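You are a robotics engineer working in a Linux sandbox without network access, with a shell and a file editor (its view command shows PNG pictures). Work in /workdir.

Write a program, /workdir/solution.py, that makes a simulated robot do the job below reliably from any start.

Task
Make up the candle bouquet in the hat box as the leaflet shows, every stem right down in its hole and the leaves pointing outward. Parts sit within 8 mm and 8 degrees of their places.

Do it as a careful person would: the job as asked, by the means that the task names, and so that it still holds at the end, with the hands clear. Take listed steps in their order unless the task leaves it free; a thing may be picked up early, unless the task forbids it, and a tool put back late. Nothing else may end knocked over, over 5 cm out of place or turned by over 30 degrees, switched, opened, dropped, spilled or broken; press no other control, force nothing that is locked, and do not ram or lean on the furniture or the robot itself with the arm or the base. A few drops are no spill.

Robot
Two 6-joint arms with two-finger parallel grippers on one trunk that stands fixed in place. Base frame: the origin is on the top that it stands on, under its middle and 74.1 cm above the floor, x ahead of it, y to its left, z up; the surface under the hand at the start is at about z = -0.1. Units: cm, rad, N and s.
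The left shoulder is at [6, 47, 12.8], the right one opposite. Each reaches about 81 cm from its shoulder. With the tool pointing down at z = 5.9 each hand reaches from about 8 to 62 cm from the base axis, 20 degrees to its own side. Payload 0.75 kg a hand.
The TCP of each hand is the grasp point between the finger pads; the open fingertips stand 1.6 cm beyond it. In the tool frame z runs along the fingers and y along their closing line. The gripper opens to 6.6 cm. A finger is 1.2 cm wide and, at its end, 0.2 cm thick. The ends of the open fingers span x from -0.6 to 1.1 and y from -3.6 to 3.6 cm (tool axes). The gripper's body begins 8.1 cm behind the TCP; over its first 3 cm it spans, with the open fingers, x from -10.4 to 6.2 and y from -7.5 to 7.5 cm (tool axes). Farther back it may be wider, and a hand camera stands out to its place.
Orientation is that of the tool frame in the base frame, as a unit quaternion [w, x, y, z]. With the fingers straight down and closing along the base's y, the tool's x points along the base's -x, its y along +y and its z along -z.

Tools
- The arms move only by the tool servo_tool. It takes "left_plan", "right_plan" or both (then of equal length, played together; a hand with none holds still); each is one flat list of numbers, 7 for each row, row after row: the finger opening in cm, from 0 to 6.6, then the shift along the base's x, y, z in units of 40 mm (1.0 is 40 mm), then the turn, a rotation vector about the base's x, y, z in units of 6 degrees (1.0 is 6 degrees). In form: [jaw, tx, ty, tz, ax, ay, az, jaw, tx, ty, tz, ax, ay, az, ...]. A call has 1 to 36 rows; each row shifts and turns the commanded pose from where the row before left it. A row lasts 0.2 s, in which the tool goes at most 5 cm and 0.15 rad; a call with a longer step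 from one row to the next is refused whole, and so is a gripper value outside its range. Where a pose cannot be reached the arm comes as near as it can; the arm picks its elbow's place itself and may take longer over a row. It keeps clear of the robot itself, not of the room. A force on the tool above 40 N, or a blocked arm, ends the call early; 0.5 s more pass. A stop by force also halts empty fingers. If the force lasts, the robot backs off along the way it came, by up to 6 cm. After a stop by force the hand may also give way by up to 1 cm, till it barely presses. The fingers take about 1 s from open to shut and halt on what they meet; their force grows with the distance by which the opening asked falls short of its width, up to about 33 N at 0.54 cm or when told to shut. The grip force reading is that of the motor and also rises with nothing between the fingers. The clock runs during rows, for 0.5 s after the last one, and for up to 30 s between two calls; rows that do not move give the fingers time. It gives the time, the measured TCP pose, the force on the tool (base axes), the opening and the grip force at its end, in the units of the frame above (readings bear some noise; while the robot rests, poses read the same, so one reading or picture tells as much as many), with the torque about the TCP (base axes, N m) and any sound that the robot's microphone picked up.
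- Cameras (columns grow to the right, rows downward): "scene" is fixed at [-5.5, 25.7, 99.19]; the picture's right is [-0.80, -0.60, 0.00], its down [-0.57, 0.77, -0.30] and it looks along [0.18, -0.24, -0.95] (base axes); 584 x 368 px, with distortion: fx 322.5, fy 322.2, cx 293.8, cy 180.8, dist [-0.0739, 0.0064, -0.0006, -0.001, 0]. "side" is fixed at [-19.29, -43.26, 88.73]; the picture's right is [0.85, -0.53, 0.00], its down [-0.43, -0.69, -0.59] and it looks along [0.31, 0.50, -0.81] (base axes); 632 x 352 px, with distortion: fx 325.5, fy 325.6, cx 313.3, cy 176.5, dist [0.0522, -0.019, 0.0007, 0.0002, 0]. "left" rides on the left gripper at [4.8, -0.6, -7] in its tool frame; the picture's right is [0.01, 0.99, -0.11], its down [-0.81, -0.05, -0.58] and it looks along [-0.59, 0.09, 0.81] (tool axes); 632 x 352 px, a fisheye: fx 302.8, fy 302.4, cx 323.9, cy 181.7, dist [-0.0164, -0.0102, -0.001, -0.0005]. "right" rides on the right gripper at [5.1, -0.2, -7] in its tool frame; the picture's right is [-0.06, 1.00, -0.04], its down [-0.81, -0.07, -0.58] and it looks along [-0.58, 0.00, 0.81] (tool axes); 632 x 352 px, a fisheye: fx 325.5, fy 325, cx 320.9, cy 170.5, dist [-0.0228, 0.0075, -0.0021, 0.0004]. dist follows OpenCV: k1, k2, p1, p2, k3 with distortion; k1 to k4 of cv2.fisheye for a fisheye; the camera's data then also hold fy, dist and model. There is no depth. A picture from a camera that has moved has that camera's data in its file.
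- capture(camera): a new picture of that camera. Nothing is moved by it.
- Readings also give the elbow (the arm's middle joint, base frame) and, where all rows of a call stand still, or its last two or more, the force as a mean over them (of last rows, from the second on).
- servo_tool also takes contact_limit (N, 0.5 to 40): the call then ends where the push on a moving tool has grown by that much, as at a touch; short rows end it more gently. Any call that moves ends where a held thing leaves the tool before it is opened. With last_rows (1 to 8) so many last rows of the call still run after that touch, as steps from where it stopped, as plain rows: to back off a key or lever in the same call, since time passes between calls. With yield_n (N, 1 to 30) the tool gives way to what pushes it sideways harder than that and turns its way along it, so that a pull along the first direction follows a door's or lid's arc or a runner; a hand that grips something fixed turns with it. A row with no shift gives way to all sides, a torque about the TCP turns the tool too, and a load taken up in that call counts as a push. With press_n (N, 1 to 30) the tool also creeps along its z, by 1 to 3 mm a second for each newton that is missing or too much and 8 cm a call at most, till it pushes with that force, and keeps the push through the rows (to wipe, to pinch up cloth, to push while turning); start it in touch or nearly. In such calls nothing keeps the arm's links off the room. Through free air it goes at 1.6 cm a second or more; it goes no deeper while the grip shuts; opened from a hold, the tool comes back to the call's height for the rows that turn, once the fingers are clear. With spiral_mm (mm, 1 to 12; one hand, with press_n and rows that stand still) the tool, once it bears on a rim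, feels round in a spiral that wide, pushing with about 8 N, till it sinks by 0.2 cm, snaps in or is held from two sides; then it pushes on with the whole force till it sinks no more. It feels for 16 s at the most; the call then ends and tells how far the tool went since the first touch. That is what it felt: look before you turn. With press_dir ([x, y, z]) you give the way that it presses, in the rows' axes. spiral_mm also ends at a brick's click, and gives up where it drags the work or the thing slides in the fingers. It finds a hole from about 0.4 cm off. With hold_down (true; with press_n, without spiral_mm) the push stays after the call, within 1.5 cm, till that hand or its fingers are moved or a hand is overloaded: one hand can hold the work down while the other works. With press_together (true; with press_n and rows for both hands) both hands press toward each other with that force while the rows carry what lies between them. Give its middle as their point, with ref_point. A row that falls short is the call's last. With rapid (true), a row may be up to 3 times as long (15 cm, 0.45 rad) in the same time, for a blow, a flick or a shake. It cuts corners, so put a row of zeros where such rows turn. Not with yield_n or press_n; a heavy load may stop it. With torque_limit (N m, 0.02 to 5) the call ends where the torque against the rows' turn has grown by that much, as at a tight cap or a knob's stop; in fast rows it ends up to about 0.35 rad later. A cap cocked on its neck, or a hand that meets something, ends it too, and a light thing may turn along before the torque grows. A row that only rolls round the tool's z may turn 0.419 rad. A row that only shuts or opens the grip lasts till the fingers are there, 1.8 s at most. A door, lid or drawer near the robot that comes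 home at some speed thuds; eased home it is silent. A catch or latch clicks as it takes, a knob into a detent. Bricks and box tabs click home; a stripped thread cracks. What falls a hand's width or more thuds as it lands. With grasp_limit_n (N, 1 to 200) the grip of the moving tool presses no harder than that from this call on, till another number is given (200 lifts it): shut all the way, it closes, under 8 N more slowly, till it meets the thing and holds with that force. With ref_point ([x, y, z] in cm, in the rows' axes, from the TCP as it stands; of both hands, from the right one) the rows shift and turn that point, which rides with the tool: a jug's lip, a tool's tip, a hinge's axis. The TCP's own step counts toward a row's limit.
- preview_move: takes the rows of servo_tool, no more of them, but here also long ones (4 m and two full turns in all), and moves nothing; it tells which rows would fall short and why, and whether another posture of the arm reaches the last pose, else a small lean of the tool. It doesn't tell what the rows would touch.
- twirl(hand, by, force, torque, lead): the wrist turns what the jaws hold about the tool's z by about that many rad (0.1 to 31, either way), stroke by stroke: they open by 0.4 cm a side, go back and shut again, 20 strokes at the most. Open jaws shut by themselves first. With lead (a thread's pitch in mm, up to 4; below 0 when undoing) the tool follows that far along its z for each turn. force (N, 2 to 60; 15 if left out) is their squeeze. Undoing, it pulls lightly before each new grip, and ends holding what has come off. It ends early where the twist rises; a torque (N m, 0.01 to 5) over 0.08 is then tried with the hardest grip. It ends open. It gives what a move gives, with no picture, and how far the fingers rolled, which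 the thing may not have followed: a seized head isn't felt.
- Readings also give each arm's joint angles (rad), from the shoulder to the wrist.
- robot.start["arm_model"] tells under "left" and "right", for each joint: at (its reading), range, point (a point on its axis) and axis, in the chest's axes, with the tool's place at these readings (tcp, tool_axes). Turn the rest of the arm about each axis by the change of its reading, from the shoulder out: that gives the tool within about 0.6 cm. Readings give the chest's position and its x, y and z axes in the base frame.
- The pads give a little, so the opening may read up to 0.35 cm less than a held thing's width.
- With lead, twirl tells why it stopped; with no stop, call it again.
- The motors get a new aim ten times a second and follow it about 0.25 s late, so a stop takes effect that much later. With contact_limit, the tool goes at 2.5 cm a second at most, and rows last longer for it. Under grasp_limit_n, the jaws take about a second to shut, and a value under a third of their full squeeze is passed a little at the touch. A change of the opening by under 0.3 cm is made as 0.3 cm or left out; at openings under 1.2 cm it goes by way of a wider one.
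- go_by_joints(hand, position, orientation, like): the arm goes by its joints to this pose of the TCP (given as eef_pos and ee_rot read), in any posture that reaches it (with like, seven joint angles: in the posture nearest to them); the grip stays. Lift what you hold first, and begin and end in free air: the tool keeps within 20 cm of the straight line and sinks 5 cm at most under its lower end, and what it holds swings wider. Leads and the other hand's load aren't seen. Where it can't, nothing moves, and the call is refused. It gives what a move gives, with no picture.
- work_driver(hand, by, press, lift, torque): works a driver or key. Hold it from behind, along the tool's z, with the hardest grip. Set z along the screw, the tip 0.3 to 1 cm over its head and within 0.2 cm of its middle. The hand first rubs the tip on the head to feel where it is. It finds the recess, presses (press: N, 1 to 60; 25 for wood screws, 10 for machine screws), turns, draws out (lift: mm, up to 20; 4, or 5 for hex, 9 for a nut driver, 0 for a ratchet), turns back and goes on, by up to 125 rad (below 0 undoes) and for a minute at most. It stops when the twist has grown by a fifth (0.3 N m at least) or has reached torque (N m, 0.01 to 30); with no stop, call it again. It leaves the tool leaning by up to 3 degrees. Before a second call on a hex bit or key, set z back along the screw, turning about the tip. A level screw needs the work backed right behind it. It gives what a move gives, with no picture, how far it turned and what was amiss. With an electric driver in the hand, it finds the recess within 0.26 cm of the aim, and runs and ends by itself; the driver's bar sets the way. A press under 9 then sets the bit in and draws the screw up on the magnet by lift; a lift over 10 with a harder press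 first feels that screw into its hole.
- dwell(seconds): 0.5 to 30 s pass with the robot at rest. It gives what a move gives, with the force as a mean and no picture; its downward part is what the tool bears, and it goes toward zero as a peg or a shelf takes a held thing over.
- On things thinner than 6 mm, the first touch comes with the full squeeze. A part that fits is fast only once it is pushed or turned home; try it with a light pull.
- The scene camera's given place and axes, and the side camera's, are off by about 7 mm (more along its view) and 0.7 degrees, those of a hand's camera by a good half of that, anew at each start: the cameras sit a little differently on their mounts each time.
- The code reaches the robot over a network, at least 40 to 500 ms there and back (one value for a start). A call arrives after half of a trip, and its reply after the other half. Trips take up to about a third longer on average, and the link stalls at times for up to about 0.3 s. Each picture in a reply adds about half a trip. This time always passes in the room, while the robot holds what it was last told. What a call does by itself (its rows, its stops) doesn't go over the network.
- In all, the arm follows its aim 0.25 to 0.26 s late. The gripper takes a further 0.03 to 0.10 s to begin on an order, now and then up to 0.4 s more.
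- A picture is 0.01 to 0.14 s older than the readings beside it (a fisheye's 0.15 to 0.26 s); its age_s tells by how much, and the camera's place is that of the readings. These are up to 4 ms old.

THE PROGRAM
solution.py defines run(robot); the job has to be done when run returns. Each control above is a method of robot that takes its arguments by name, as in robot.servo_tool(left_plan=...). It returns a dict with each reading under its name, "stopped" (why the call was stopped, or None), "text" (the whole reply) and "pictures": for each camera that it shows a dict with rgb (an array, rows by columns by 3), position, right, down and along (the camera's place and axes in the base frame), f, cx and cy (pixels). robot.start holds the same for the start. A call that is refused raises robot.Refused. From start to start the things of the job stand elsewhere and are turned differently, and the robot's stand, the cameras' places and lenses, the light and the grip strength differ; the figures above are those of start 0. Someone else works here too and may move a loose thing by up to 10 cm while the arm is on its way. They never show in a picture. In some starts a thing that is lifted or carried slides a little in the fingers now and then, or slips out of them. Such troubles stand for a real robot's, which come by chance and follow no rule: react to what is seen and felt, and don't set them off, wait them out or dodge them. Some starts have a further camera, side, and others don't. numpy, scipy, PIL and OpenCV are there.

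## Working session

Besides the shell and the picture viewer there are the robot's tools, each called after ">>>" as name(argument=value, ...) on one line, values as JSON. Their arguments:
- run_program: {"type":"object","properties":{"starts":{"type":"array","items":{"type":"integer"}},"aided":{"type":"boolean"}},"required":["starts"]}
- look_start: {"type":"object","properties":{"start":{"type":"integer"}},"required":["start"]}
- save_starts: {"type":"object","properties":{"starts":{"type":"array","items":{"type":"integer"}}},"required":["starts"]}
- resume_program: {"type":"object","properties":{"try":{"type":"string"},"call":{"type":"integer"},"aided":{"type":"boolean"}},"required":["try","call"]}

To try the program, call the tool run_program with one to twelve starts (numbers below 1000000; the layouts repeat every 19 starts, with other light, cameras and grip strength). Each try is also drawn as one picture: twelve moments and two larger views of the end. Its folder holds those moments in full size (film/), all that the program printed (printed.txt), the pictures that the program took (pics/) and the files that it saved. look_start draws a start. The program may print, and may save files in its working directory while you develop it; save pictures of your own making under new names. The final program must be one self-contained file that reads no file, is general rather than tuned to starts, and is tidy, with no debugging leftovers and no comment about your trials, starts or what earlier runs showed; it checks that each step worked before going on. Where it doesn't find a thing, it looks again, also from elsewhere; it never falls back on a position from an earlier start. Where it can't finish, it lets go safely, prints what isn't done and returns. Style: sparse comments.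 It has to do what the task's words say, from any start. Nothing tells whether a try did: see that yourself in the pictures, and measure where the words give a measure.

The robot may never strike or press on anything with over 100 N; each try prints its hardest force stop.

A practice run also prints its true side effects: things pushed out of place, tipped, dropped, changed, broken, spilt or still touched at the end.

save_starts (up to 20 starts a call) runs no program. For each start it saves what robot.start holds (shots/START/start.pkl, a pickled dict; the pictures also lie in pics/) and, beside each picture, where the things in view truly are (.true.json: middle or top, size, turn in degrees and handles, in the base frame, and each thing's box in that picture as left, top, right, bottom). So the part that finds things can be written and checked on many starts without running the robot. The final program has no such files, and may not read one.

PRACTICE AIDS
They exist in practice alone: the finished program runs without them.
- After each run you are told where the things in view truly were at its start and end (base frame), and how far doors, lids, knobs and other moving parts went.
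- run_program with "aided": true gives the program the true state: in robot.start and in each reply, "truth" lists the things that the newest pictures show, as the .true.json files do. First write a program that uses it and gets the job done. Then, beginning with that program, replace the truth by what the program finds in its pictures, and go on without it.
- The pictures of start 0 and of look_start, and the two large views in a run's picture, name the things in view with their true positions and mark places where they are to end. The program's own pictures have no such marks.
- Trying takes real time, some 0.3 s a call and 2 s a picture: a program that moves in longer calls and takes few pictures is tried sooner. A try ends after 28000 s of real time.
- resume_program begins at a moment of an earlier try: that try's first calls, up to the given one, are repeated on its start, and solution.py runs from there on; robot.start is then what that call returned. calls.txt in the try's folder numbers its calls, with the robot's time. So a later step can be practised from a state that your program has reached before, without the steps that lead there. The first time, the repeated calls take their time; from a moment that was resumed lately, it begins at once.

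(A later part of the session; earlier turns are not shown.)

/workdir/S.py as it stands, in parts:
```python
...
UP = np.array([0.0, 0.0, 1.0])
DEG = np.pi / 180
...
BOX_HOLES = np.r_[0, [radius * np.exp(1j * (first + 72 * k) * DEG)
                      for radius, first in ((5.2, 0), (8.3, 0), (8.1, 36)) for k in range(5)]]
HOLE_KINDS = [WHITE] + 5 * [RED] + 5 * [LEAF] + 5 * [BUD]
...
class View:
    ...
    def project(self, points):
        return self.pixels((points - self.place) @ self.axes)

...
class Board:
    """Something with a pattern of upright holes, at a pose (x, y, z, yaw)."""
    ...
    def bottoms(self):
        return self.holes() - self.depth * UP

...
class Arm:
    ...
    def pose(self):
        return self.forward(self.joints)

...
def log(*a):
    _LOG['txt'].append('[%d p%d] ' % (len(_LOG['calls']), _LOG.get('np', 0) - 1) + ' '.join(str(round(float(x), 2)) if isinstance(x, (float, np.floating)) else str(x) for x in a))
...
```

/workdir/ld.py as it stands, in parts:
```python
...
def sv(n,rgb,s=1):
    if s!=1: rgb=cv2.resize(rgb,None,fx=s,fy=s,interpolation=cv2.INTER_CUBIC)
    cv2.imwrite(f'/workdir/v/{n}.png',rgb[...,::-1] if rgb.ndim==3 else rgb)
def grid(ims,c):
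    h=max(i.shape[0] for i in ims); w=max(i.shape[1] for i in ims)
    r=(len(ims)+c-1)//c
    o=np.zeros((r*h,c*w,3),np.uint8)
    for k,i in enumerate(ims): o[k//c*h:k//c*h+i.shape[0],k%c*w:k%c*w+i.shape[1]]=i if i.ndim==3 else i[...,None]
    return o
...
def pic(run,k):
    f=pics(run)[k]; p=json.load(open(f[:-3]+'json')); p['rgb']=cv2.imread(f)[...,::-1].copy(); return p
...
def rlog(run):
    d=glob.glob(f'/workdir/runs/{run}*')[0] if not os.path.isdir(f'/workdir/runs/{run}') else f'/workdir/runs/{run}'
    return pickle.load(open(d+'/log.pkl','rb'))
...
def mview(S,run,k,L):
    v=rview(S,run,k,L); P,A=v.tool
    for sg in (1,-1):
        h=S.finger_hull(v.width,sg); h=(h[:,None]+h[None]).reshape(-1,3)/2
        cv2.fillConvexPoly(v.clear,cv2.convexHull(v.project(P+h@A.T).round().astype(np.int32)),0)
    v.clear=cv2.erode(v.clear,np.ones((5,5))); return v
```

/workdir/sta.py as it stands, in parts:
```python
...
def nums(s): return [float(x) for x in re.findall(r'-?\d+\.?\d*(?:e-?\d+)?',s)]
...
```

>>> run_program(starts=[17,23,31,46], aided=true)

```text
start 17: the program ran to its end; ended at 1238 s after 741 calls; force stops 0; side effects: none; picture: runs/018_start17/film.png
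truly, at the start (base frame, cm): hat box middle [18.0, -2.9, 3.0], turned -104.0 degrees; wax leaf middle [1.8, 29.2, 4.6], turned 171.0 degrees; wax leaf middle [0.6, 21.3, 4.6], turned 171.0 degrees; wax leaf middle [8.7, 28.1, 4.6], turned 171.0 degrees; wax leaf middle [0.1, -21.7, 4.6], turned 174.0 degrees; wax leaf middle [-0.7, -29.7, 4.6], turned 174.0 degrees; stem rosebud middle [9.4, 19.8, 5.6], turned 112.0 degrees; stem rosebud middle [17.8, 26.8, 5.6], turned 134.0 degrees; stem rosebud middle [9.1, -22.6, 5.6], turned -173.0 degrees; stem rosebud middle [8.5, -30.7, 5.6], turned -174.0 degrees; stem rosebud middle [16.1, -23.5, 5.6], turned -64.0 degrees; stem rose middle [16.6, 18.9, 6.7], turned 62.0 degrees; stem rose middle [24.7, 25.7, 6.7], turned 134.0 degrees; stem rose middle [23.2, 17.8, 6.7], turned 164.0 degrees; stem rose middle [15.2, -31.4, 6.7], turned -105.0 degrees; stem rose middle [22.2, -32.1, 6.7], turned -64.0 degrees
truly, at the end (base frame, cm): hat box middle [17.7, -2.9, 3.0], turned -104.0 degrees; wax leaf middle [27.8, -5.4, 6.8], turned -14.0 degrees; wax leaf middle [23.2, 5.9, 6.8], turned 58.0 degrees; wax leaf middle [11.1, 5.0, 6.8], turned 129.0 degrees; wax leaf middle [8.1, -6.8, 6.8], turned -159.0 degrees; wax leaf middle [18.5, -13.3, 6.8], turned -87.0 degrees; stem rosebud middle [17.1, 5.0, 7.8], turned 110.0 degrees; stem rosebud middle [25.1, 0.1, 7.8], turned -23.0 degrees; stem rosebud middle [22.9, -9.1, 7.8], turned -155.0 degrees; stem rosebud middle [13.4, -9.7, 7.8], turned 9.0 degrees; stem rosebud middle [9.8, -1.2, 7.8], turned -148.0 degrees; stem rose middle [14.2, 1.0, 8.9], turned 65.0 degrees; stem rose middle [12.8, -4.9, 8.9], turned -144.0 degrees; stem rose middle [20.6, 1.4, 8.9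], turned 98.0 degrees; stem rose middle [18.0, -8.2, 8.9], turned 83.0 degrees; stem rose middle [22.7, -4.2, 8.9], turned -41.0 degrees
Not done: the bouquet lacks bud, bud, bud, bud.

start 23: the program ran to its end; ended at 1093 s after 738 calls; force stops 0; side effects: none; picture: runs/018_start23/film.png
truly, at the start (base frame, cm): hat box middle [19.5, -5.0, 2.7], turned -86.0 degrees; wax leaf middle [7.2, 26.9, 4.3], turned 172.0 degrees; wax leaf middle [6.0, 19.0, 4.3], turned 171.0 degrees; wax leaf middle [14.1, 25.9, 4.3], turned 172.0 degrees; wax leaf middle [-0.2, -24.2, 4.3], turned 175.0 degrees; wax leaf middle [-0.9, -32.2, 4.3], turned 175.0 degrees; stem rosebud middle [14.9, 17.6, 5.3], turned 82.0 degrees; stem rosebud middle [23.1, 24.4, 5.3], turned 135.0 degrees; stem rosebud middle [8.9, -25.1, 5.3], turned -119.0 degrees; stem rosebud middle [8.1, -33.0, 5.3], turned -116.0 degrees; stem rosebud middle [15.9, -25.6, 5.3], turned -34.0 degrees; stem rose middle [21.8, 16.5, 6.4], turned 81.0 degrees; stem rose middle [30.1, 23.6, 6.4], turned 135.0 degrees; stem rose middle [28.9, 15.5, 6.4], turned -172.0 degrees; stem rose middle [15.0, -33.5, 6.4], turned -90.0 degrees; stem rose middle [22.0, -34.4, 6.4], turned -44.0 degrees
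truly, at the end (base frame, cm): hat box middle [19.4, -4.9, 2.7], turned -86.0 degrees; wax leaf middle [21.9, 5.2, 6.6], turned 76.0 degrees; wax leaf middle [29.7, -4.1, 6.6], turned 6.0 degrees; wax leaf middle [10.5, 0.4, 6.5], turned 152.0 degrees; wax leaf middle [11.4, -11.5, 6.5], turned -143.0 degrees; wax leaf middle [23.2, -14.6, 6.5], turned -71.0 degrees; stem rosebud middle [16.3, 2.4, 7.5], turned 82.0 degrees; stem rosebud middle [25.5, 0.2, 7.5], turned 54.0 degrees; stem rosebud middle [11.2, -5.5, 7.5], turned -109.0 degrees; stem rosebud middle [17.4, -12.9, 7.5], turned 27.0 degrees; stem rosebud middle [26.2, -9.1, 7.5], turned 104.0 degrees; stem rose middle [24.5, -4.5, 8.6], turned 4.0 degrees; stem rose middle [20.6, 0.0, 8.6], turned 68.0 degrees; stem rose middle [15.0, -2.3, 8.6], turned -151.0 degrees; stem rose middle [15.3, -8.4, 8.6], turned 47.0 degrees; stem rose middle [21.3, -9.6, 8.6], turned -121.0 degrees
Not done: the bouquet lacks bud, bud.

start 31: the program ran to its end; ended at 1167 s after 775 calls; force stops 0; side effects: posy leaf on the floor; picture: runs/018_start31/film.png
truly, at the start (base frame, cm): hat box middle [17.1, 4.5, 2.6], turned -82.0 degrees; wax leaf middle [-4.4, 29.2, 4.3], turned -175.0 degrees; wax leaf middle [-3.7, 21.2, 4.3], turned -175.0 degrees; wax leaf middle [2.6, 29.8, 4.3], turned -175.0 degrees; wax leaf middle [-1.5, -22.4, 4.3], turned -177.0 degrees; wax leaf middle [-1.2, -30.4, 4.3], turned -178.0 degrees; stem rosebud middle [5.5, 22.1, 5.2], turned 83.0 degrees; stem rosebud middle [11.7, 30.7, 5.2], turned 148.0 degrees; stem rosebud middle [7.5, -22.0, 5.2], turned -146.0 degrees; stem rosebud middle [7.7, -30.1, 5.2], turned -135.0 degrees; stem rosebud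 middle [14.7, -21.9, 5.2], turned -28.0 degrees; stem rose middle [12.5, 22.7, 6.3], turned 113.0 degrees; stem rose middle [18.7, 31.4, 6.3], turned 148.0 degrees; stem rose middle [19.3, 23.4, 6.3], turned -159.0 degrees; stem rose middle [14.7, -29.9, 6.3], turned -109.0 degrees; stem rose middle [21.8, -29.9, 6.3], turned -54.0 degrees
truly, at the end (base frame, cm): hat box middle [17.1, 4.5, 2.6], turned -82.0 degrees; wax leaf middle [-43.3, 28.2, -71.7], turned 135.0 degrees; wax leaf middle [7.9, 9.3, 6.5], turned 152.0 degrees; wax leaf middle [26.7, 17.4, 0.6], turned -2.0 degrees; wax leaf middle [9.6, -2.6, 6.5], turned -140.0 degrees; wax leaf middle [27.4, 6.0, 6.5], turned 8.0 degrees; stem rosebud middle [22.8, 10.1, 7.4], turned 30.0 degrees; stem rosebud middle [13.5, 11.8, 7.4], turned -55.0 degrees; stem rosebud middle [15.7, -3.5, 7.4], turned -153.0 degrees; stem rosebud middle [24.2, 0.6, 7.4], turned 136.0 degrees; stem rosebud middle [9.2, 3.4, 7.4], turned -97.0 degrees; stem rose middle [18.2, 9.6, 8.5], turned 55.0 degrees; stem rose middle [12.4, 6.8, 8.5], turned -41.0 degrees; stem rose middle [22.3, 5.2, 8.5], turned 83.0 degrees; stem rose middle [19.3, 0.0, 8.5], turned 98.0 degrees; stem rose middle [13.3, 1.0, 8.5], turned 1.0 degrees
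A leaf has fallen.
Not done: the bouquet lacks leaf, leaf, bud, bud.

start 46: the program ran to its end; ended at 1263 s after 793 calls; force stops 1, the hardest at 64 N; side effects: none; picture: runs/018_start46/film.png
truly, at the start (base frame, cm): hat box middle [20.0, -1.5, 3.1], turned -115.0 degrees; wax leaf middle [2.0, 27.9, 4.7], turned -178.0 degrees; wax leaf middle [2.3, 19.9, 4.7], turned -178.0 degrees; wax leaf middle [9.0, 28.2, 4.7], turned -178.0 degrees; wax leaf middle [-0.1, -21.8, 4.7], turned 169.0 degrees; wax leaf middle [-1.6, -29.6, 4.7], turned 169.0 degrees; stem rosebud middle [11.5, 20.3, 5.7], turned 105.0 degrees; stem rosebud middle [18.1, 28.5, 5.7], turned 106.0 degrees; stem rosebud middle [8.8, -23.6, 5.7], turned 151.0 degrees; stem rosebud middle [7.4, -31.3, 5.7], turned -83.0 degrees; stem rosebud middle [15.6, -24.9, 5.7], turned -60.0 degrees; stem rose middle [18.5, 20.7, 6.8], turned 92.0 degrees; stem rose middle [25.1, 29.0, 6.8], turned 145.0 degrees; stem rose middle [25.3, 20.9, 6.8], turned -162.0 degrees; stem rose middle [14.0, -32.7, 6.8], turned -108.0 degrees; stem rose middle [20.9, -34.0, 6.8], turned -69.0 degrees
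truly, at the end (base frame, cm): hat box middle [20.0, -1.5, 3.1], turned -115.0 degrees; wax leaf middle [27.1, 6.1, 6.9], turned 48.0 degrees; wax leaf middle [9.8, -3.5, 6.9], turned -166.0 degrees; wax leaf middle [16.7, 21.9, 4.6], turned -98.0 degrees; wax leaf middle [14.9, 7.6, 6.9], turned 120.0 degrees; wax leaf middle [29.4, -5.9, 6.9], turned -26.0 degrees; stem rosebud middle [21.1, 6.4, 7.9], turned 100.0 degrees; stem rosebud middle [27.8, 0.0, 7.9], turned 100.0 degrees; stem rosebud middle [23.7, -8.6, 7.9], turned 133.0 degrees; stem rosebud middle [14.3, -7.5, 7.9], turned 32.0 degrees; stem rosebud middle [12.6, 2.1, 7.9], turned 169.0 degrees; stem rose middle [17.6, 2.9, 9.0], turned 95.0 degrees; stem rose middle [14.8, -2.6, 9.0], turned -157.0 degrees; stem rose middle [23.5, 2.1, 9.0], turned 139.0 degrees; stem rose middle [19.3, -6.5, 9.0], turned 122.0 degrees; stem rose middle [24.6, -3.6, 9.0], turned -114.0 degrees
Not done: the bouquet lacks leaf, bud, bud, bud, bud.
```

```bash
cd /workdir && for r in 31 46; do echo == $r; awk '/MOVE white/{exit} {print}' runs/018_start$r/log.txt | grep -E "stock|MOVE|CHAOS|SLIPPED|ODD|RETRY|REFIND|FAILED|depth|stands|rack" | cut -c1-150; done; grep -h -E "FINAL|SURVEY" runs/018_start17/log.txt
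```

```text
== 31
[30 p14] rack [ 8.4  26.17  2.69  0.1 ] 23 24 8
[59 p29] rack [ 10.7  -25.86   2.72   0.03] 25 26 8
[59 p29] stock l0.72 l0.72 b0.95 l0.70 r0.97 b0.92 r0.98 r0.99 l0.70 l0.70 b0.95 b0.89 r0.99 b0.85 r0.98 w0.30
[59 p29] MOVE leaf right slot 1 hole 9 cost 1.29 [  16.     -0.46 -180.  ]
[61 p30]    track 4 [1 0 3 2] [ 0.   -0.01] 0.03
[65 p31]    track 1 [0] [-0.13 -0.12] 0.18
[74 p33]    track 6 [13  8  9  4 14 10] [ 0.03 -0.03] 0.06
[77 p34]    track 3 [13  9 14] [-0.02  0.  ] 0.03
[77 p34] CHAOS tip [-0.69 -0.28  0.  ]
[86 p35]    depth 0.56 False
[87 p35] RETRY insert a leaf doesn't go into its hole
[90 p36]    track 4 [13  9  4 14] [0.01 0.3 ] 0.31
[93 p37]    track 4 [13  9  4 14] [-0.02 -0.31] 0.32
[97 p38]    track 3 [13  9 14] [0.03 0.02] 0.04
[104 p39]    depth 3.81 False
[119 p43]    stands 0.83
[119 p43] MOVE leaf right slot 0 hole 6 cost 6.14 [  22.     20.04 -160.  ]
[122 p44]    track 3 [1 0 2] [0.1  0.08] 0.16
[126 p45]    track 2 [1 0] [-0.07 -0.09] 0.14
[133 p47]    track 6 [ 2  7  1 11 15  6] [-0.08  0.09] 0.16
[136 p48]    track 2 [11  6] [-0.01 -0.04] 0.06
[136 p48] CHAOS tip [-0.55  0.22  0.  ]
[143 p49]    depth 0.45 True
[144 p49] RETRY insert a leaf doesn't go into its hole
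[147 p50]    track 6 [ 2  7  1 11 15  6] [-0.02 -0.08] 0.11
[150 p51]    track 2 [11  6] [-0.01  0.08] 0.08
[154 p52]    track 4 [ 7 11 15  6] [0.02 0.01] 0.03
[161 p53]    depth 3.69 True
[177 p57]    stands 0.76
[177 p57] MOVE leaf left slot 0 hole 8 cost 0.54 [  16.     -2.61 -180.  ]
[181 p58]    track 3 [1 0 3] [-0.06 -0.03] 0.09
[185 p59]    track 2 [1 0] [ 0.07 -0.03] 0.1
[191 p61]    track 4 [13  8  3 12] [-0.02 -0.06] 0.08
[194 p62]    track 3 [13  8 12] [0.01 0.  ] 0.04
[194 p62] CHAOS tip [-0.73 -0.09  0.  ]
[201 p63]    depth 0.4 False
[202 p63] RETRY insert a leaf doesn't go into its hole
[205 p64]    track 4 [13  8  3 12] [0.02 0.02] 0.07
[208 p65]    track 4 [13  8  3 12] [-0.   -0.03] 0.06
[212 p66]    track 3 [13  8 12] [-0.04  0.02] 0.07
[220 p67]    depth 2.95 False
[235 p71]    stands 0.77
[235 p71] MOVE leaf left slot 3 hole 7 cost 5.67 [ 20.   -20.61 160.  ]
[238 p72]    track 2 [3 2] [-0.01  0.03] 0.06
[242 p73]    track 2 [3 2] [-0.01 -0.05] 0.07
[250 p75]    track 5 [12  2  7 11  6] [-0.07 -0.02] 0.17
[253 p76]    track 2 [ 7 11] [0.05 0.02] 0.08
[257 p77]    track 2 [ 7 11] [-0.01  0.  ] 0.02
[257 p77] CHAOS tip [ 0.9  -0.04  0.  ]
[262 p77] CHAOS early 2.4
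[263 p78]    depth 1.6 False
[264 p78] ODD {'heard': 'thud'} None
[267 p80]    stands 0.05
[273 p82] MOVE leaf left slot 1 hole 10 cost 5.6 [ 20.   -20.61 160.  ]
[275 p83]    track 3 [1 0 3] [-0.03  0.04] 0.08
[279 p84]    track 2 [1 0] [0.07 0.04] 0.13
[286 p86]    track 5 [ 9 14  5 10 15] [0.07 0.09] 0.26
[289 p87]    track 2 [14 10] [-0.03 -0.06] 0.08
[289 p87] CHAOS tip [-0.8  -0.21  0.  ]
[294 p88]    depth 0.3 False
[295 p88] RETRY insert a leaf doesn't go into its hole
[298 p89]    track 6 [ 9  4 14  5 10 15] [-0.03  0.1 ] 0.23
[301 p90]    track 1 [14] [ 0.05 -0.11] 0.12
[305 p91]    track 2 [14 10] [-0.03  0.02] 0.06
[312 p92]    depth 0.5 False
[313 p92] RETRY insert a leaf doesn't go into its hole
[316 p93]    track 6 [ 9  4 14  5 10 15] [-0.    0.03] 0.15
[319 p94]    track 2 [14 10] [ 0.   -0.06] 0.08
[323 p95]    track 2 [14 10] [0.01 0.01] 0.03
[334 p96]    depth 0.41 False
[335 p96] RETRY insert a leaf doesn't go into its hole
[338 p97]    track 6 [ 9  4 14  5 10 15] [-0.    0.05] 0.26
[341 p98]    track 2 [14 10] [ 0.02 -0.  ] 0.05
[346 p99]    depth 0.47 False
[347 p99] FAILED a leaf doesn't go into its hole
[351 p100]    track 2 [1] [-0.   -0.12] 0.12
[355 p101]    track 2 [1] [ 0.02 -0.01] 0.03
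[361 p101] ODD {'heard': 'thud', 'stopped in row 5 (left hand)': 'the held thing left the tool; the commanded pose is now the measured one'} stopped i
== 46
[30 p14] rack [15.05 24.8   3.31  0.05] 28 29 8
[59 p29] rack [ 11.38 -28.07   3.14  -0.21] 25 25 8
[59 p29] stock l0.64 l0.68 b0.99 l0.69 r0.89 b0.99 r0.88 r0.94 l0.58 l0.61 b0.86 b0.86 r0.97 b0.90 r0.97 w0.29
[59 p29] MOVE leaf right slot 1 hole 8 cost 0.38 [  16.      0.77 -180.  ]
[61 p30]    track 3 [0 1 2] [0.01 0.01] 0.03
[65 p31]    track 2 [0 1] [-0.03 -0.02] 0.05
[71 p33]    track 6 [ 9 13  8  3 12  7] [0.01 0.01] 0.03
[74 p34]    track 3 [13  8 12] [-0.01 -0.02] 0.04
[74 p34] CHAOS tip [0.6  0.02 0.  ]
[82 p35]    depth 3.58 False
[86 p37]    stands 0.73
[86 p37] MOVE leaf right slot 0 hole 6 cost 12.55 [  26.     20.27 -160.  ]
[89 p38]    track 2 [0 1] [ 0.06 -0.03] 0.08
[93 p39]    track 2 [0 1] [-0.04 -0.04] 0.1
[100 p41]    track 6 [ 2 15  1  7  6 11] [0.02 0.04] 0.08
[103 p42]    track 2 [ 6 11] [-0.06 -0.04] 0.08
[110 p43]    depth 3.27 False
[118 p46]    stands 0.78
[118 p46] MOVE leaf left slot 0 hole 9 cost 1.45 [  16.     10.04 -170.  ]
[122 p47]    track 2 [1 0] [ 0.03 -0.04] 0.07
[126 p48]    track 2 [1 0] [ 0.05 -0.06] 0.1
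[132 p50]    track 6 [ 9 13 14  4 10  5] [-0.04 -0.07] 0.1
[135 p51]    track 2 [ 9 14] [ 0.05 -0.01] 0.05
[140 p52]    depth 2.02 False
[149 p55]    stands 0.68
[149 p55] MOVE leaf left slot 3 hole 7 cost 1.48 [ 14.    -4.96 175.  ]
[152 p56]    track 3 [3 2 4] [-0.08  0.1 ] 0.14
[156 p57]    track 2 [3 2] [0.02 0.01] 0.03
[163 p59]    track 4 [12  2  7 11] [-0.06  0.14] 0.16
[166 p60]    track 3 [12  7 11] [-0.02 -0.03] 0.05
[172 p61]    depth 1.19 False
[173 p61] RETRY insert a leaf doesn't go into its hole
[176 p62]    track 5 [ 8 12  2  7 11] [0.03 0.06] 0.18
[179 p63]    track 3 [12  7 11] [-0.02 -0.05] 0.1
[184 p64]    depth 1.04 False
[185 p64] RETRY insert a leaf doesn't go into its hole
[188 p65]    track 4 [12  2  7 11] [ 0.09 -0.13] 0.18
[191 p66]    track 3 [12  7 11] [-0.1   0.13] 0.17
[198 p67]    depth 0.95 False
[199 p67] RETRY insert a leaf doesn't go into its hole
[202 p68]    track 5 [ 8 12  2  7 11] [0.04 0.  ] 0.13
[205 p69]    track 3 [12  7 11] [-0.02  0.01] 0.03
[210 p70]    depth 0.94 False
[211 p70] FAILED a leaf doesn't go into its hole
[216 p71]    track 3 [3 2] [-0.    0.01] 0.05
[221 p72]    depth 0.8 False
[222 p72] RETRY put_into a leaf doesn't go into its hole
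[226 p73]    track 4 [0 3 2] [-0.02  0.02] 0.05
[231 p73] CHAOS early 1.3
[232 p74]    depth 0.67 False
[233 p74] RETRY put_into a leaf doesn't go into its hole
[237 p75]    track 3 [3 2] [ 0.05 -0.05] 0.08
[242 p76]    depth 0.63 False
[246 p76] ODD {'stopped in row 8 (left hand)': 'the force on the tool passed its limit at 64 N (the readings are from after the stop); the commanded p
[247 p76] ODD {'heard': 'thud'} None
[248 p76] MOVE leaf left slot 1 hole 7 cost 2.01 [ 20.    -9.46 170.  ]
[251 p77]    track 3 []  0.0
[261 p82] rack [14.99 22.07  3.35  0.41] 27 27 8
[261 p82] RETRY take a leaf isn't in its slot
[263 p83]    track 4 [1 0 3 2] [ 0.09 -0.07] 0.17
[267 p84]    track 2 [1 0] [ 0.04 -0.05] 0.12
[274 p86]    track 4 [12  2  7 11] [0.01 0.01] 0.02
[277 p87]    track 2 [ 7 11] [-0.05  0.02] 0.05
[282 p88]    depth 0.59 False
[283 p88] RETRY insert a leaf doesn't go into its hole
[286 p89]    track 4 [12  2  7 11] [ 0.05 -0.  ] 0.07
[289 p90]    track 2 [ 7 11] [-0.02 -0.02] 0.03
[289 p90] CHAOS tip [0.5  0.04 0.  ]
[296 p91]    depth 3.46 False
[307 p94]    stands 0.76
[740 p205]    FINAL [0.3  0.53 0.57 0.58 0.64 0.65 0.66 0.4  0.72 0.67 0.68 0.   0.03 0.   0.41 0.06]
[740 p205]    SURVEY 6 0.1 10.0 0.66
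[740 p205]    SURVEY 7 0.2 8.5 0.4
[740 p205]    SURVEY 8 0.4 4.5 0.74
[740 p205]    SURVEY 9 1.0 4.0 0.74
[740 p205]    SURVEY 10 0.6 8.5 0.69
```

```bash
cd /workdir && f(){ awk -v a=$2 -v b=$3 '{n=substr($1,2)+0} n>=a&&n<=b' runs/018_start$1/log.txt | grep -E " in |head|tip|depth|width" | cut -c1-110; }; f 31 242 264; echo; f 31 283 347; echo; f 46 160 199; python - <<'E'
from ld import *
ims=[]
for r,ks in (('31',(74,77,78,87,88,90,92,96,99)),('46',(58,60,61,63,64,67,70,72,76))):
    for k in ks:
        im=pic('018_start'+r,k)['rgb'][:300,265:385].copy(); cv2.putText(im,str(k),(2,14),0,.5,(255,255,0),1); ims.append(im)
sv('a',grid(ims,9),1.7)
E
```

```text
[244 p73]    width 0.99
[253 p76]    head [ 0.41 -0.03 -0.22] [ 0.14 -0.03 -0.11  0.16] 0.67
[253 p76]    tip 0.37 [-0.45  0.1   0.18] [331.38  54.92]
[257 p77]    head [ 0.07  0.01 -0.09] [ 0.05  0.01 -0.08  0.01] 0.98
[257 p77]    tip 0.42 [-0.49  0.13  0.21] [332.27  54.62]
[257 p77] CHAOS tip [ 0.9  -0.04  0.  ]
[261 p77]    in 0.6 [ 0.12  0.08 -0.2 ] [-1.4 -5.4 16. ]
[262 p77]    in 2.58 [-0.07 -0.09 -2.4 ] [-1.3 -0.4 13.4]
[263 p78]    head [-0.1   0.12 -0.85] [-0.04  0.12 -0.88 -0.03] 0.63
[263 p78]    depth 1.6 False

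[289 p87]    head [0.11 0.02 0.45] [ 0.11  0.02  0.45 -0.  ] 0.78
[289 p87]    tip 0.64 [ 0.19  0.05 -0.07] [332.86  46.32]
[289 p87] CHAOS tip [-0.8  -0.21  0.  ]
[293 p87]    in 0.6 [-0.03 -0.41 -0.2 ] [ 2.  -5.  11.5]
[294 p88]    head [0.06 0.02 0.09] [-0.02  0.02  0.11  0.04] 0.99
[294 p88]    depth 0.3 False
[301 p90]    head [-0.02  0.    0.01] [-0.01  0.    0.01 -0.  ] 1.0
[301 p90]    tip 0.63 [ 1.1   0.2  -0.41] [333.81  39.71]
[305 p91]    head [ 0. -0. -0.] [-0. -0. -0.  0.] 1.0
[305 p91]    tip 0.75 [ 1.1   0.23 -0.41] [334.49  39.74]
[310 p91]    in 0.6 [-0.   -0.24 -0.22] [ 0.8 -1.7  8.4]
[311 p91]    in 1.96 [ 0.13 -0.92 -0.34] [ 1.1 -5.1 16. ]
[312 p92]    head [-0.09  0.02  0.23] [-0.05  0.02  0.21 -0.02] 0.98
[312 p92]    depth 0.5 False
[319 p94]    head [-0.04  0.   -0.05] [-0.04  0.   -0.05 -0.  ] 1.0
[319 p94]    tip 0.73 [ 0.48 -0.02 -0.25] [334.67  32.19]
[323 p95]    head [-0.    0.   -0.01] [-0.    0.   -0.01 -0.  ] 1.0
[323 p95]    tip 0.71 [ 0.48 -0.05 -0.24] [334.08  32.33]
[332 p95]    in 0.6 [-0.1  -0.24 -0.38] [ 0.4 -1.6  6.4]
[333 p95]    in 1.2 [-0.1  -0.32 -0.39] [-0.9  0.2  9.5]
[334 p96]    head [-0.01 -0.    0.03] [-0.   -0.    0.02 -0.01] 1.0
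[334 p96]    depth 0.41 False
[341 p98]    head [-0.   -0.    0.01] [-0.01 -0.    0.01  0.  ] 1.0
[341 p98]    tip 0.67 [ 0.13 -0.02 -0.08] [333.73  29.78]
[344 p98]    in 0.6 [ 0.04 -0.06 -0.43] [-0.3  0.1  5.1]
[345 p98]    in 1.58 [ 0.07 -0.53 -0.5 ] [ 0.9 -0.8 12.5]
[346 p99]    head [ 0.03  0.02 -0.06] [ 0.02  0.02 -0.05  0.01] 1.0
[346 p99]    depth 0.47 False

[166 p60]    head [0.05 0.03 1.3 ] [ 0.07  0.03  1.29 -0.01] 0.67
[166 p60]    tip 0.36 [-0.32  0.11  0.06] [332.87  61.37]
[170 p60]    in 0.6 [ 0.   -0.09 -0.53] [ 1.2 -2.7  2.1]
[171 p60]    in 1.2 [ 0.02 -0.04 -1.13] [ 1.4 -2.5  8.9]
[172 p61]    head [-0.04  0.01  0.07] [-0.02  0.01  0.06 -0.01] 0.98
[172 p61]    depth 1.19 False
[179 p63]    head [ 0.07 -0.01 -0.09] [ 0.03 -0.01 -0.08  0.02] 0.98
[179 p63]    tip 0.38 [ 0.    0.02 -0.  ] [333.36  60.79]
[181 p63]    in 0.6 [ 0.05  0.04 -0.51] [ 0.3 -1.7  2.5]
[182 p63]    in 1.2 [ 0.01  0.07 -1.13] [ 1.2 -1.3  7.3]
[183 p63]    in 2.0 [ 0.17 -0.08 -1.45] [ 1.1 -1.  13.1]
[184 p64]    head [-0.04  0.05 -0.41] [-0.06  0.05 -0.41  0.01] 0.97
[184 p64]    depth 1.04 False
[191 p66]    head [-0.   -0.06 -0.11] [ 0.02 -0.06 -0.11 -0.01] 0.97
[191 p66]    tip 0.38 [ 0.04 -0.01 -0.01] [333.46  63.31]
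[196 p66]    in 0.6 [ 0.08 -0.06 -0.43] [ 0.8 -0.9  2.1]
[197 p66]    in 1.2 [ 0.1  -0.04 -0.96] [ 2.  -2.9 13.6]
[198 p67]    head [-0.03  0.03 -0.01] [-0.01  0.03 -0.01 -0.01] 0.98
[198 p67]    depth 0.95 False
```

View /workdir/v/a.png

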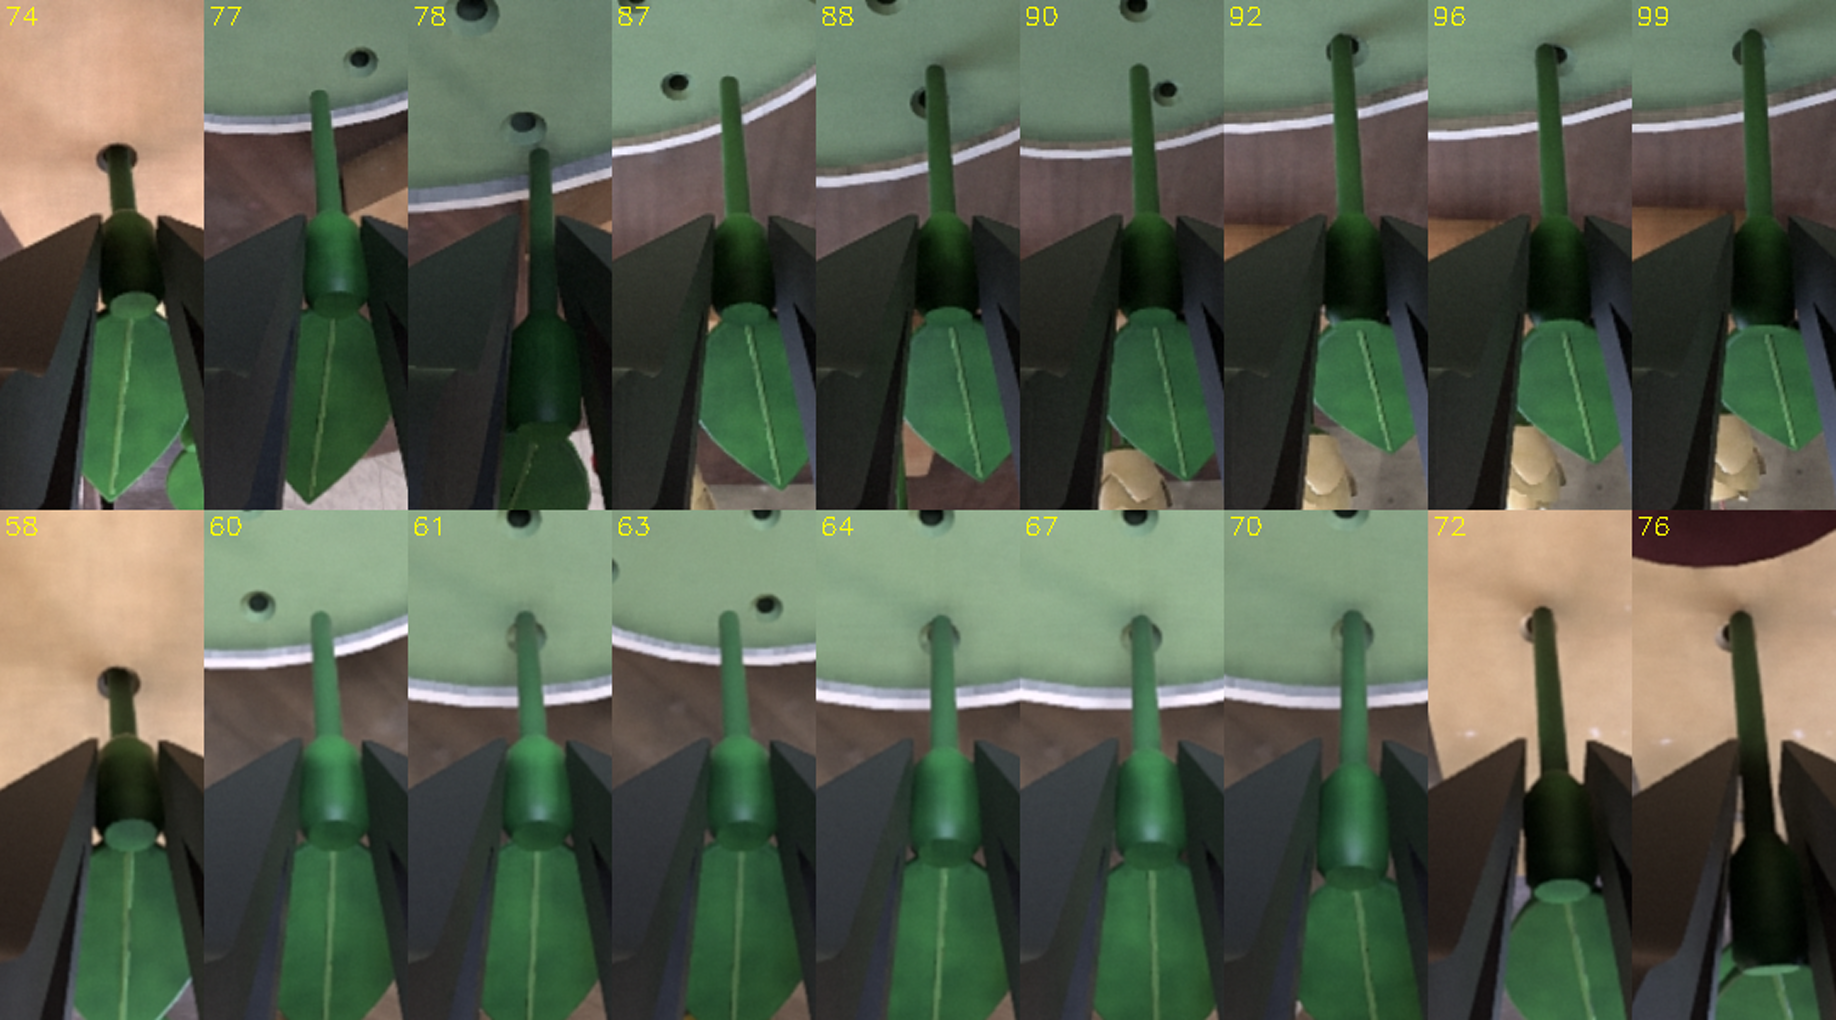

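```bash
cd /workdir && cat > tl.py <<'E'
import sys,glob,numpy as np
from sta import nums
for r in [r for a in sys.argv[2:] for r in sorted(glob.glob(f'runs/{a}*'))]:
    print('==',r); o=None; F=0
    for t in list(open(r+'/log.txt'))+['[0 p0] MOVE x']:
        if not t.startswith('['): continue
        h,b=t.split(']',1); w=b.split(); n=nums(b)
        if w[0]=='MOVE':
            if o and o[0][0] in sys.argv[1] and ('q' not in sys.argv[1] or odd): print(*o)
            o=[w[1][0]+h.split('p')[1]]; odd=False
        if not o: continue
        if w[0]=='head':
            if max(abs(n[0]),abs(n[2]))>.2 or n[7]<.7: o.append('H(%.1f,%.1f|%.2f)'%(n[0],n[2],n[7])); odd|=n[7]<.6
        if w[0]=='tip':
            if not n: o.append('F-'); odd=True
            elif abs(n[1])>.2 or n[0]<.12: o.append('F(%.1f|%.2f)'%(n[1],n[0])); odd|=abs(n[1])>.3
        if w[0]=='CHAOS': o.append('*'+w[1]+('%.1f'%n[0] if w[1]=='tip' else ''))
        if w[0]=='depth': o.append('d%.1f;'%n[0]); odd|=n[0]<2.5
        if w[0] in('FAILED','REFIND','ODD','SLIPPED','FOOT'): o.append(w[0]); odd=True
E
python tl.py wrb 018
```

```text
== runs/018_start17
w90 d3.2;
r97 d3.2;
r104 *box REFIND H(-0.1,0.1|0.58) H(-0.3,0.1|0.90) d3.5;
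r117 *early d2.6;
r124 *tip-0.7 H(-0.2,-0.1|0.79) d3.3;
r131 d2.4;
b138 *box REFIND H(-0.5,-0.8|0.63) d3.4;
b151 H(0.3,-0.1|0.54) F(-0.0|0.08) *tip0.4 H(-0.2,-0.4|0.74) d-0.1; H(-0.1,-0.3|0.89) F(0.0|0.10) d-0.1; F(-0.0|0.10) d-0.1; F(-0.0|0.10) d3.4;
b167 *box REFIND H(-0.3,0.0|0.73) *tip-0.3 *early d2.7;
b180 H(-0.1,0.0|0.45) d3.2;
b187 *box REFIND H(-0.1,0.0|0.43) d3.4;
== runs/018_start23
w83 d3.4;
r90 *tip0.4 H(0.4,-0.3|0.93) d-0.2; F(-0.4|0.42) d3.3;
r100 d3.2;
r107 *box REFIND *tip-0.4 d3.2;
r120 H(0.3,-0.2|0.89) d3.3;
r127 H(-0.1,-0.1|0.69) d3.3;
b134 *box REFIND *tip0.8 H(0.2,-0.0|0.83) d0.1; F(-1.0|0.34) F(-0.9|0.22) d3.5;
b151 H(0.2,-0.1|0.60) *tip0.3 H(0.2,-0.1|0.93) d-0.1; F(0.0|0.07) d-0.1; F(-0.5|0.22) F(-0.0|0.08) H(0.4,-0.2|0.79) d3.3;
b165 *box REFIND H(0.1,-0.2|0.60) d3.3;
b178 d3.4;
b185 *box REFIND H(0.2,-0.1|0.57) H(0.0,-0.0|0.68) d3.5;
== runs/018_start31
w101 d3.3;
r108 H(0.0,0.2|0.77) d3.4;
r115 H(0.2,-0.2|0.63) F(-0.3|0.48) H(0.3,-0.1|0.91) d3.2;
r122 *tip-0.6 H(0.4,-0.4|0.79) d-0.4; H(-0.2,-0.1|0.86) F(0.7|0.41) F(0.7|0.33) *early d2.0;
r133 F(-0.2|0.17) *tip-0.6 d-0.2; H(-0.4,-0.4|0.86) F(0.6|0.20) F- H(-0.2,0.0|0.94) d3.3;
r144 H(-0.4,-0.1|0.54) *tip0.5 *early d2.2;
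b151 H(0.1,-0.0|0.68) *tip0.7 d-0.0; F(-0.6|0.35) F(-0.6|0.37) d3.4;
b162 H(-0.0,0.1|0.46) d3.5;
b169 *box REFIND *tip-0.6 H(0.3,-0.3|0.78) d-0.2; H(-0.4,-0.0|0.87) F(0.8|0.43) F(1.1|0.10) *early H(0.2,-0.1|0.88) d2.3;
b186 *box REFIND H(-0.0,-0.3|0.47) *tip-0.3 H(-0.3,-0.1|0.82) d3.1;
b199 *box REFIND *early d2.1;
== runs/018_start46
w94 d3.5;
r101 d3.3;
r108 H(0.2,-0.0|0.58) *tip0.5 H(0.1,-0.3|0.88) d-0.1; F(-0.2|0.52) d3.5;
r118 *box REFIND H(-0.2,0.1|0.73) d3.3;
r131 *tip0.7 H(0.2,-0.3|0.86) d-0.3; F(-0.8|0.47) F(-0.7|0.36) d3.2;
r142 H(-0.0,-0.3|0.83) *early d1.8;
b149 *box REFIND H(0.1,-0.2|0.58) F(-0.2|0.22) *tip0.4 H(0.4,-0.3|0.74) d-0.1; F(-0.5|0.31) F(-0.6|0.16) d3.4;
b166 *box REFIND F(0.0|0.04) *tip-0.5 d-0.2; F(-0.3|0.19) d-0.2; F(1.1|0.10) F(0.8|0.06) H(-0.3,-0.1|0.86) d3.2;
b186 H(-0.2,-0.3|0.71) d3.3;
b193 *box REFIND H(-0.4,-0.4|0.43) F(0.5|0.28) F(0.5|0.34) *tip-0.6 H(-0.3,-1.1|0.53) d-0.2; F(0.6|0.32) F(0.7|0.26) *early H(0.1,-0.1|0.67) d2.3; H(-0.1,-0.0|0.68) d3.4;
b214 *box REFIND H(-0.1,0.0|0.48) *tip0.7 H(0.2,-0.2|0.85) d-0.0; F(-0.6|0.30) F(-0.6|0.31) d3.4;
```

```bash
cd /workdir && grep -h -E "FINAL|SURVEY|rim \[" runs/018_start{23,31}/log.txt | cut -c1-130; python - <<'E'
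from tk import *
run='018_start17';L=rlog(run); t=[t for t in L['obj'] if t[0]=='tip'][-1]; b=Board(BOX_HOLES,3.4,foam_holes,t[2][4]); print(b.pose, b.pose[3]/DEG); ims=[]
for k in range(201,206):
    v=mview(S,run,k,L); im=v.rgb.astype(np.uint8)
    for h,kind in enumerate(HOLE_KINDS): cv2.circle(im,v.project(b.bottoms()[h]+max(kind.head,key=lambda r:r[1])[0]*UP).astype(int),3,(0,255,255),1)
    ims.append(im[:230,120:520])
sv('a',grid(ims,3),1.2)
E
```

```text
[737 p203]    rim [-0.2  0.1  0. ]
[737 p203]    FINAL [0.3  0.94 0.91 0.95 0.92 0.92 0.5  0.43 0.59 0.65 0.53 0.22 1.   0.02 0.2  0.21]
[737 p203]    SURVEY 6 0.2 7.5 0.5
[737 p203]    SURVEY 7 0.6 3.5 0.44
[737 p203]    SURVEY 8 0.7 7.5 0.61
[737 p203]    SURVEY 9 0.5 2.0 0.66
[737 p203]    SURVEY 10 0.1 4.5 0.53
[774 p217]    rim [0.1 0.2 0. ]
[774 p217]    FINAL [0.3  0.99 0.98 0.99 1.   1.   0.73 0.13 0.7  0.67 0.11 0.95 0.88 0.   0.95 0.  ]
[774 p217]    SURVEY 8 0 8.0 0.71
[774 p217]    SURVEY 9 0 1.5 0.71
[774 p217]    SURVEY 6 0.8 -1.0 0.79
[18.22 -3.02  5.53 -0.28] -16.145760207160937
```

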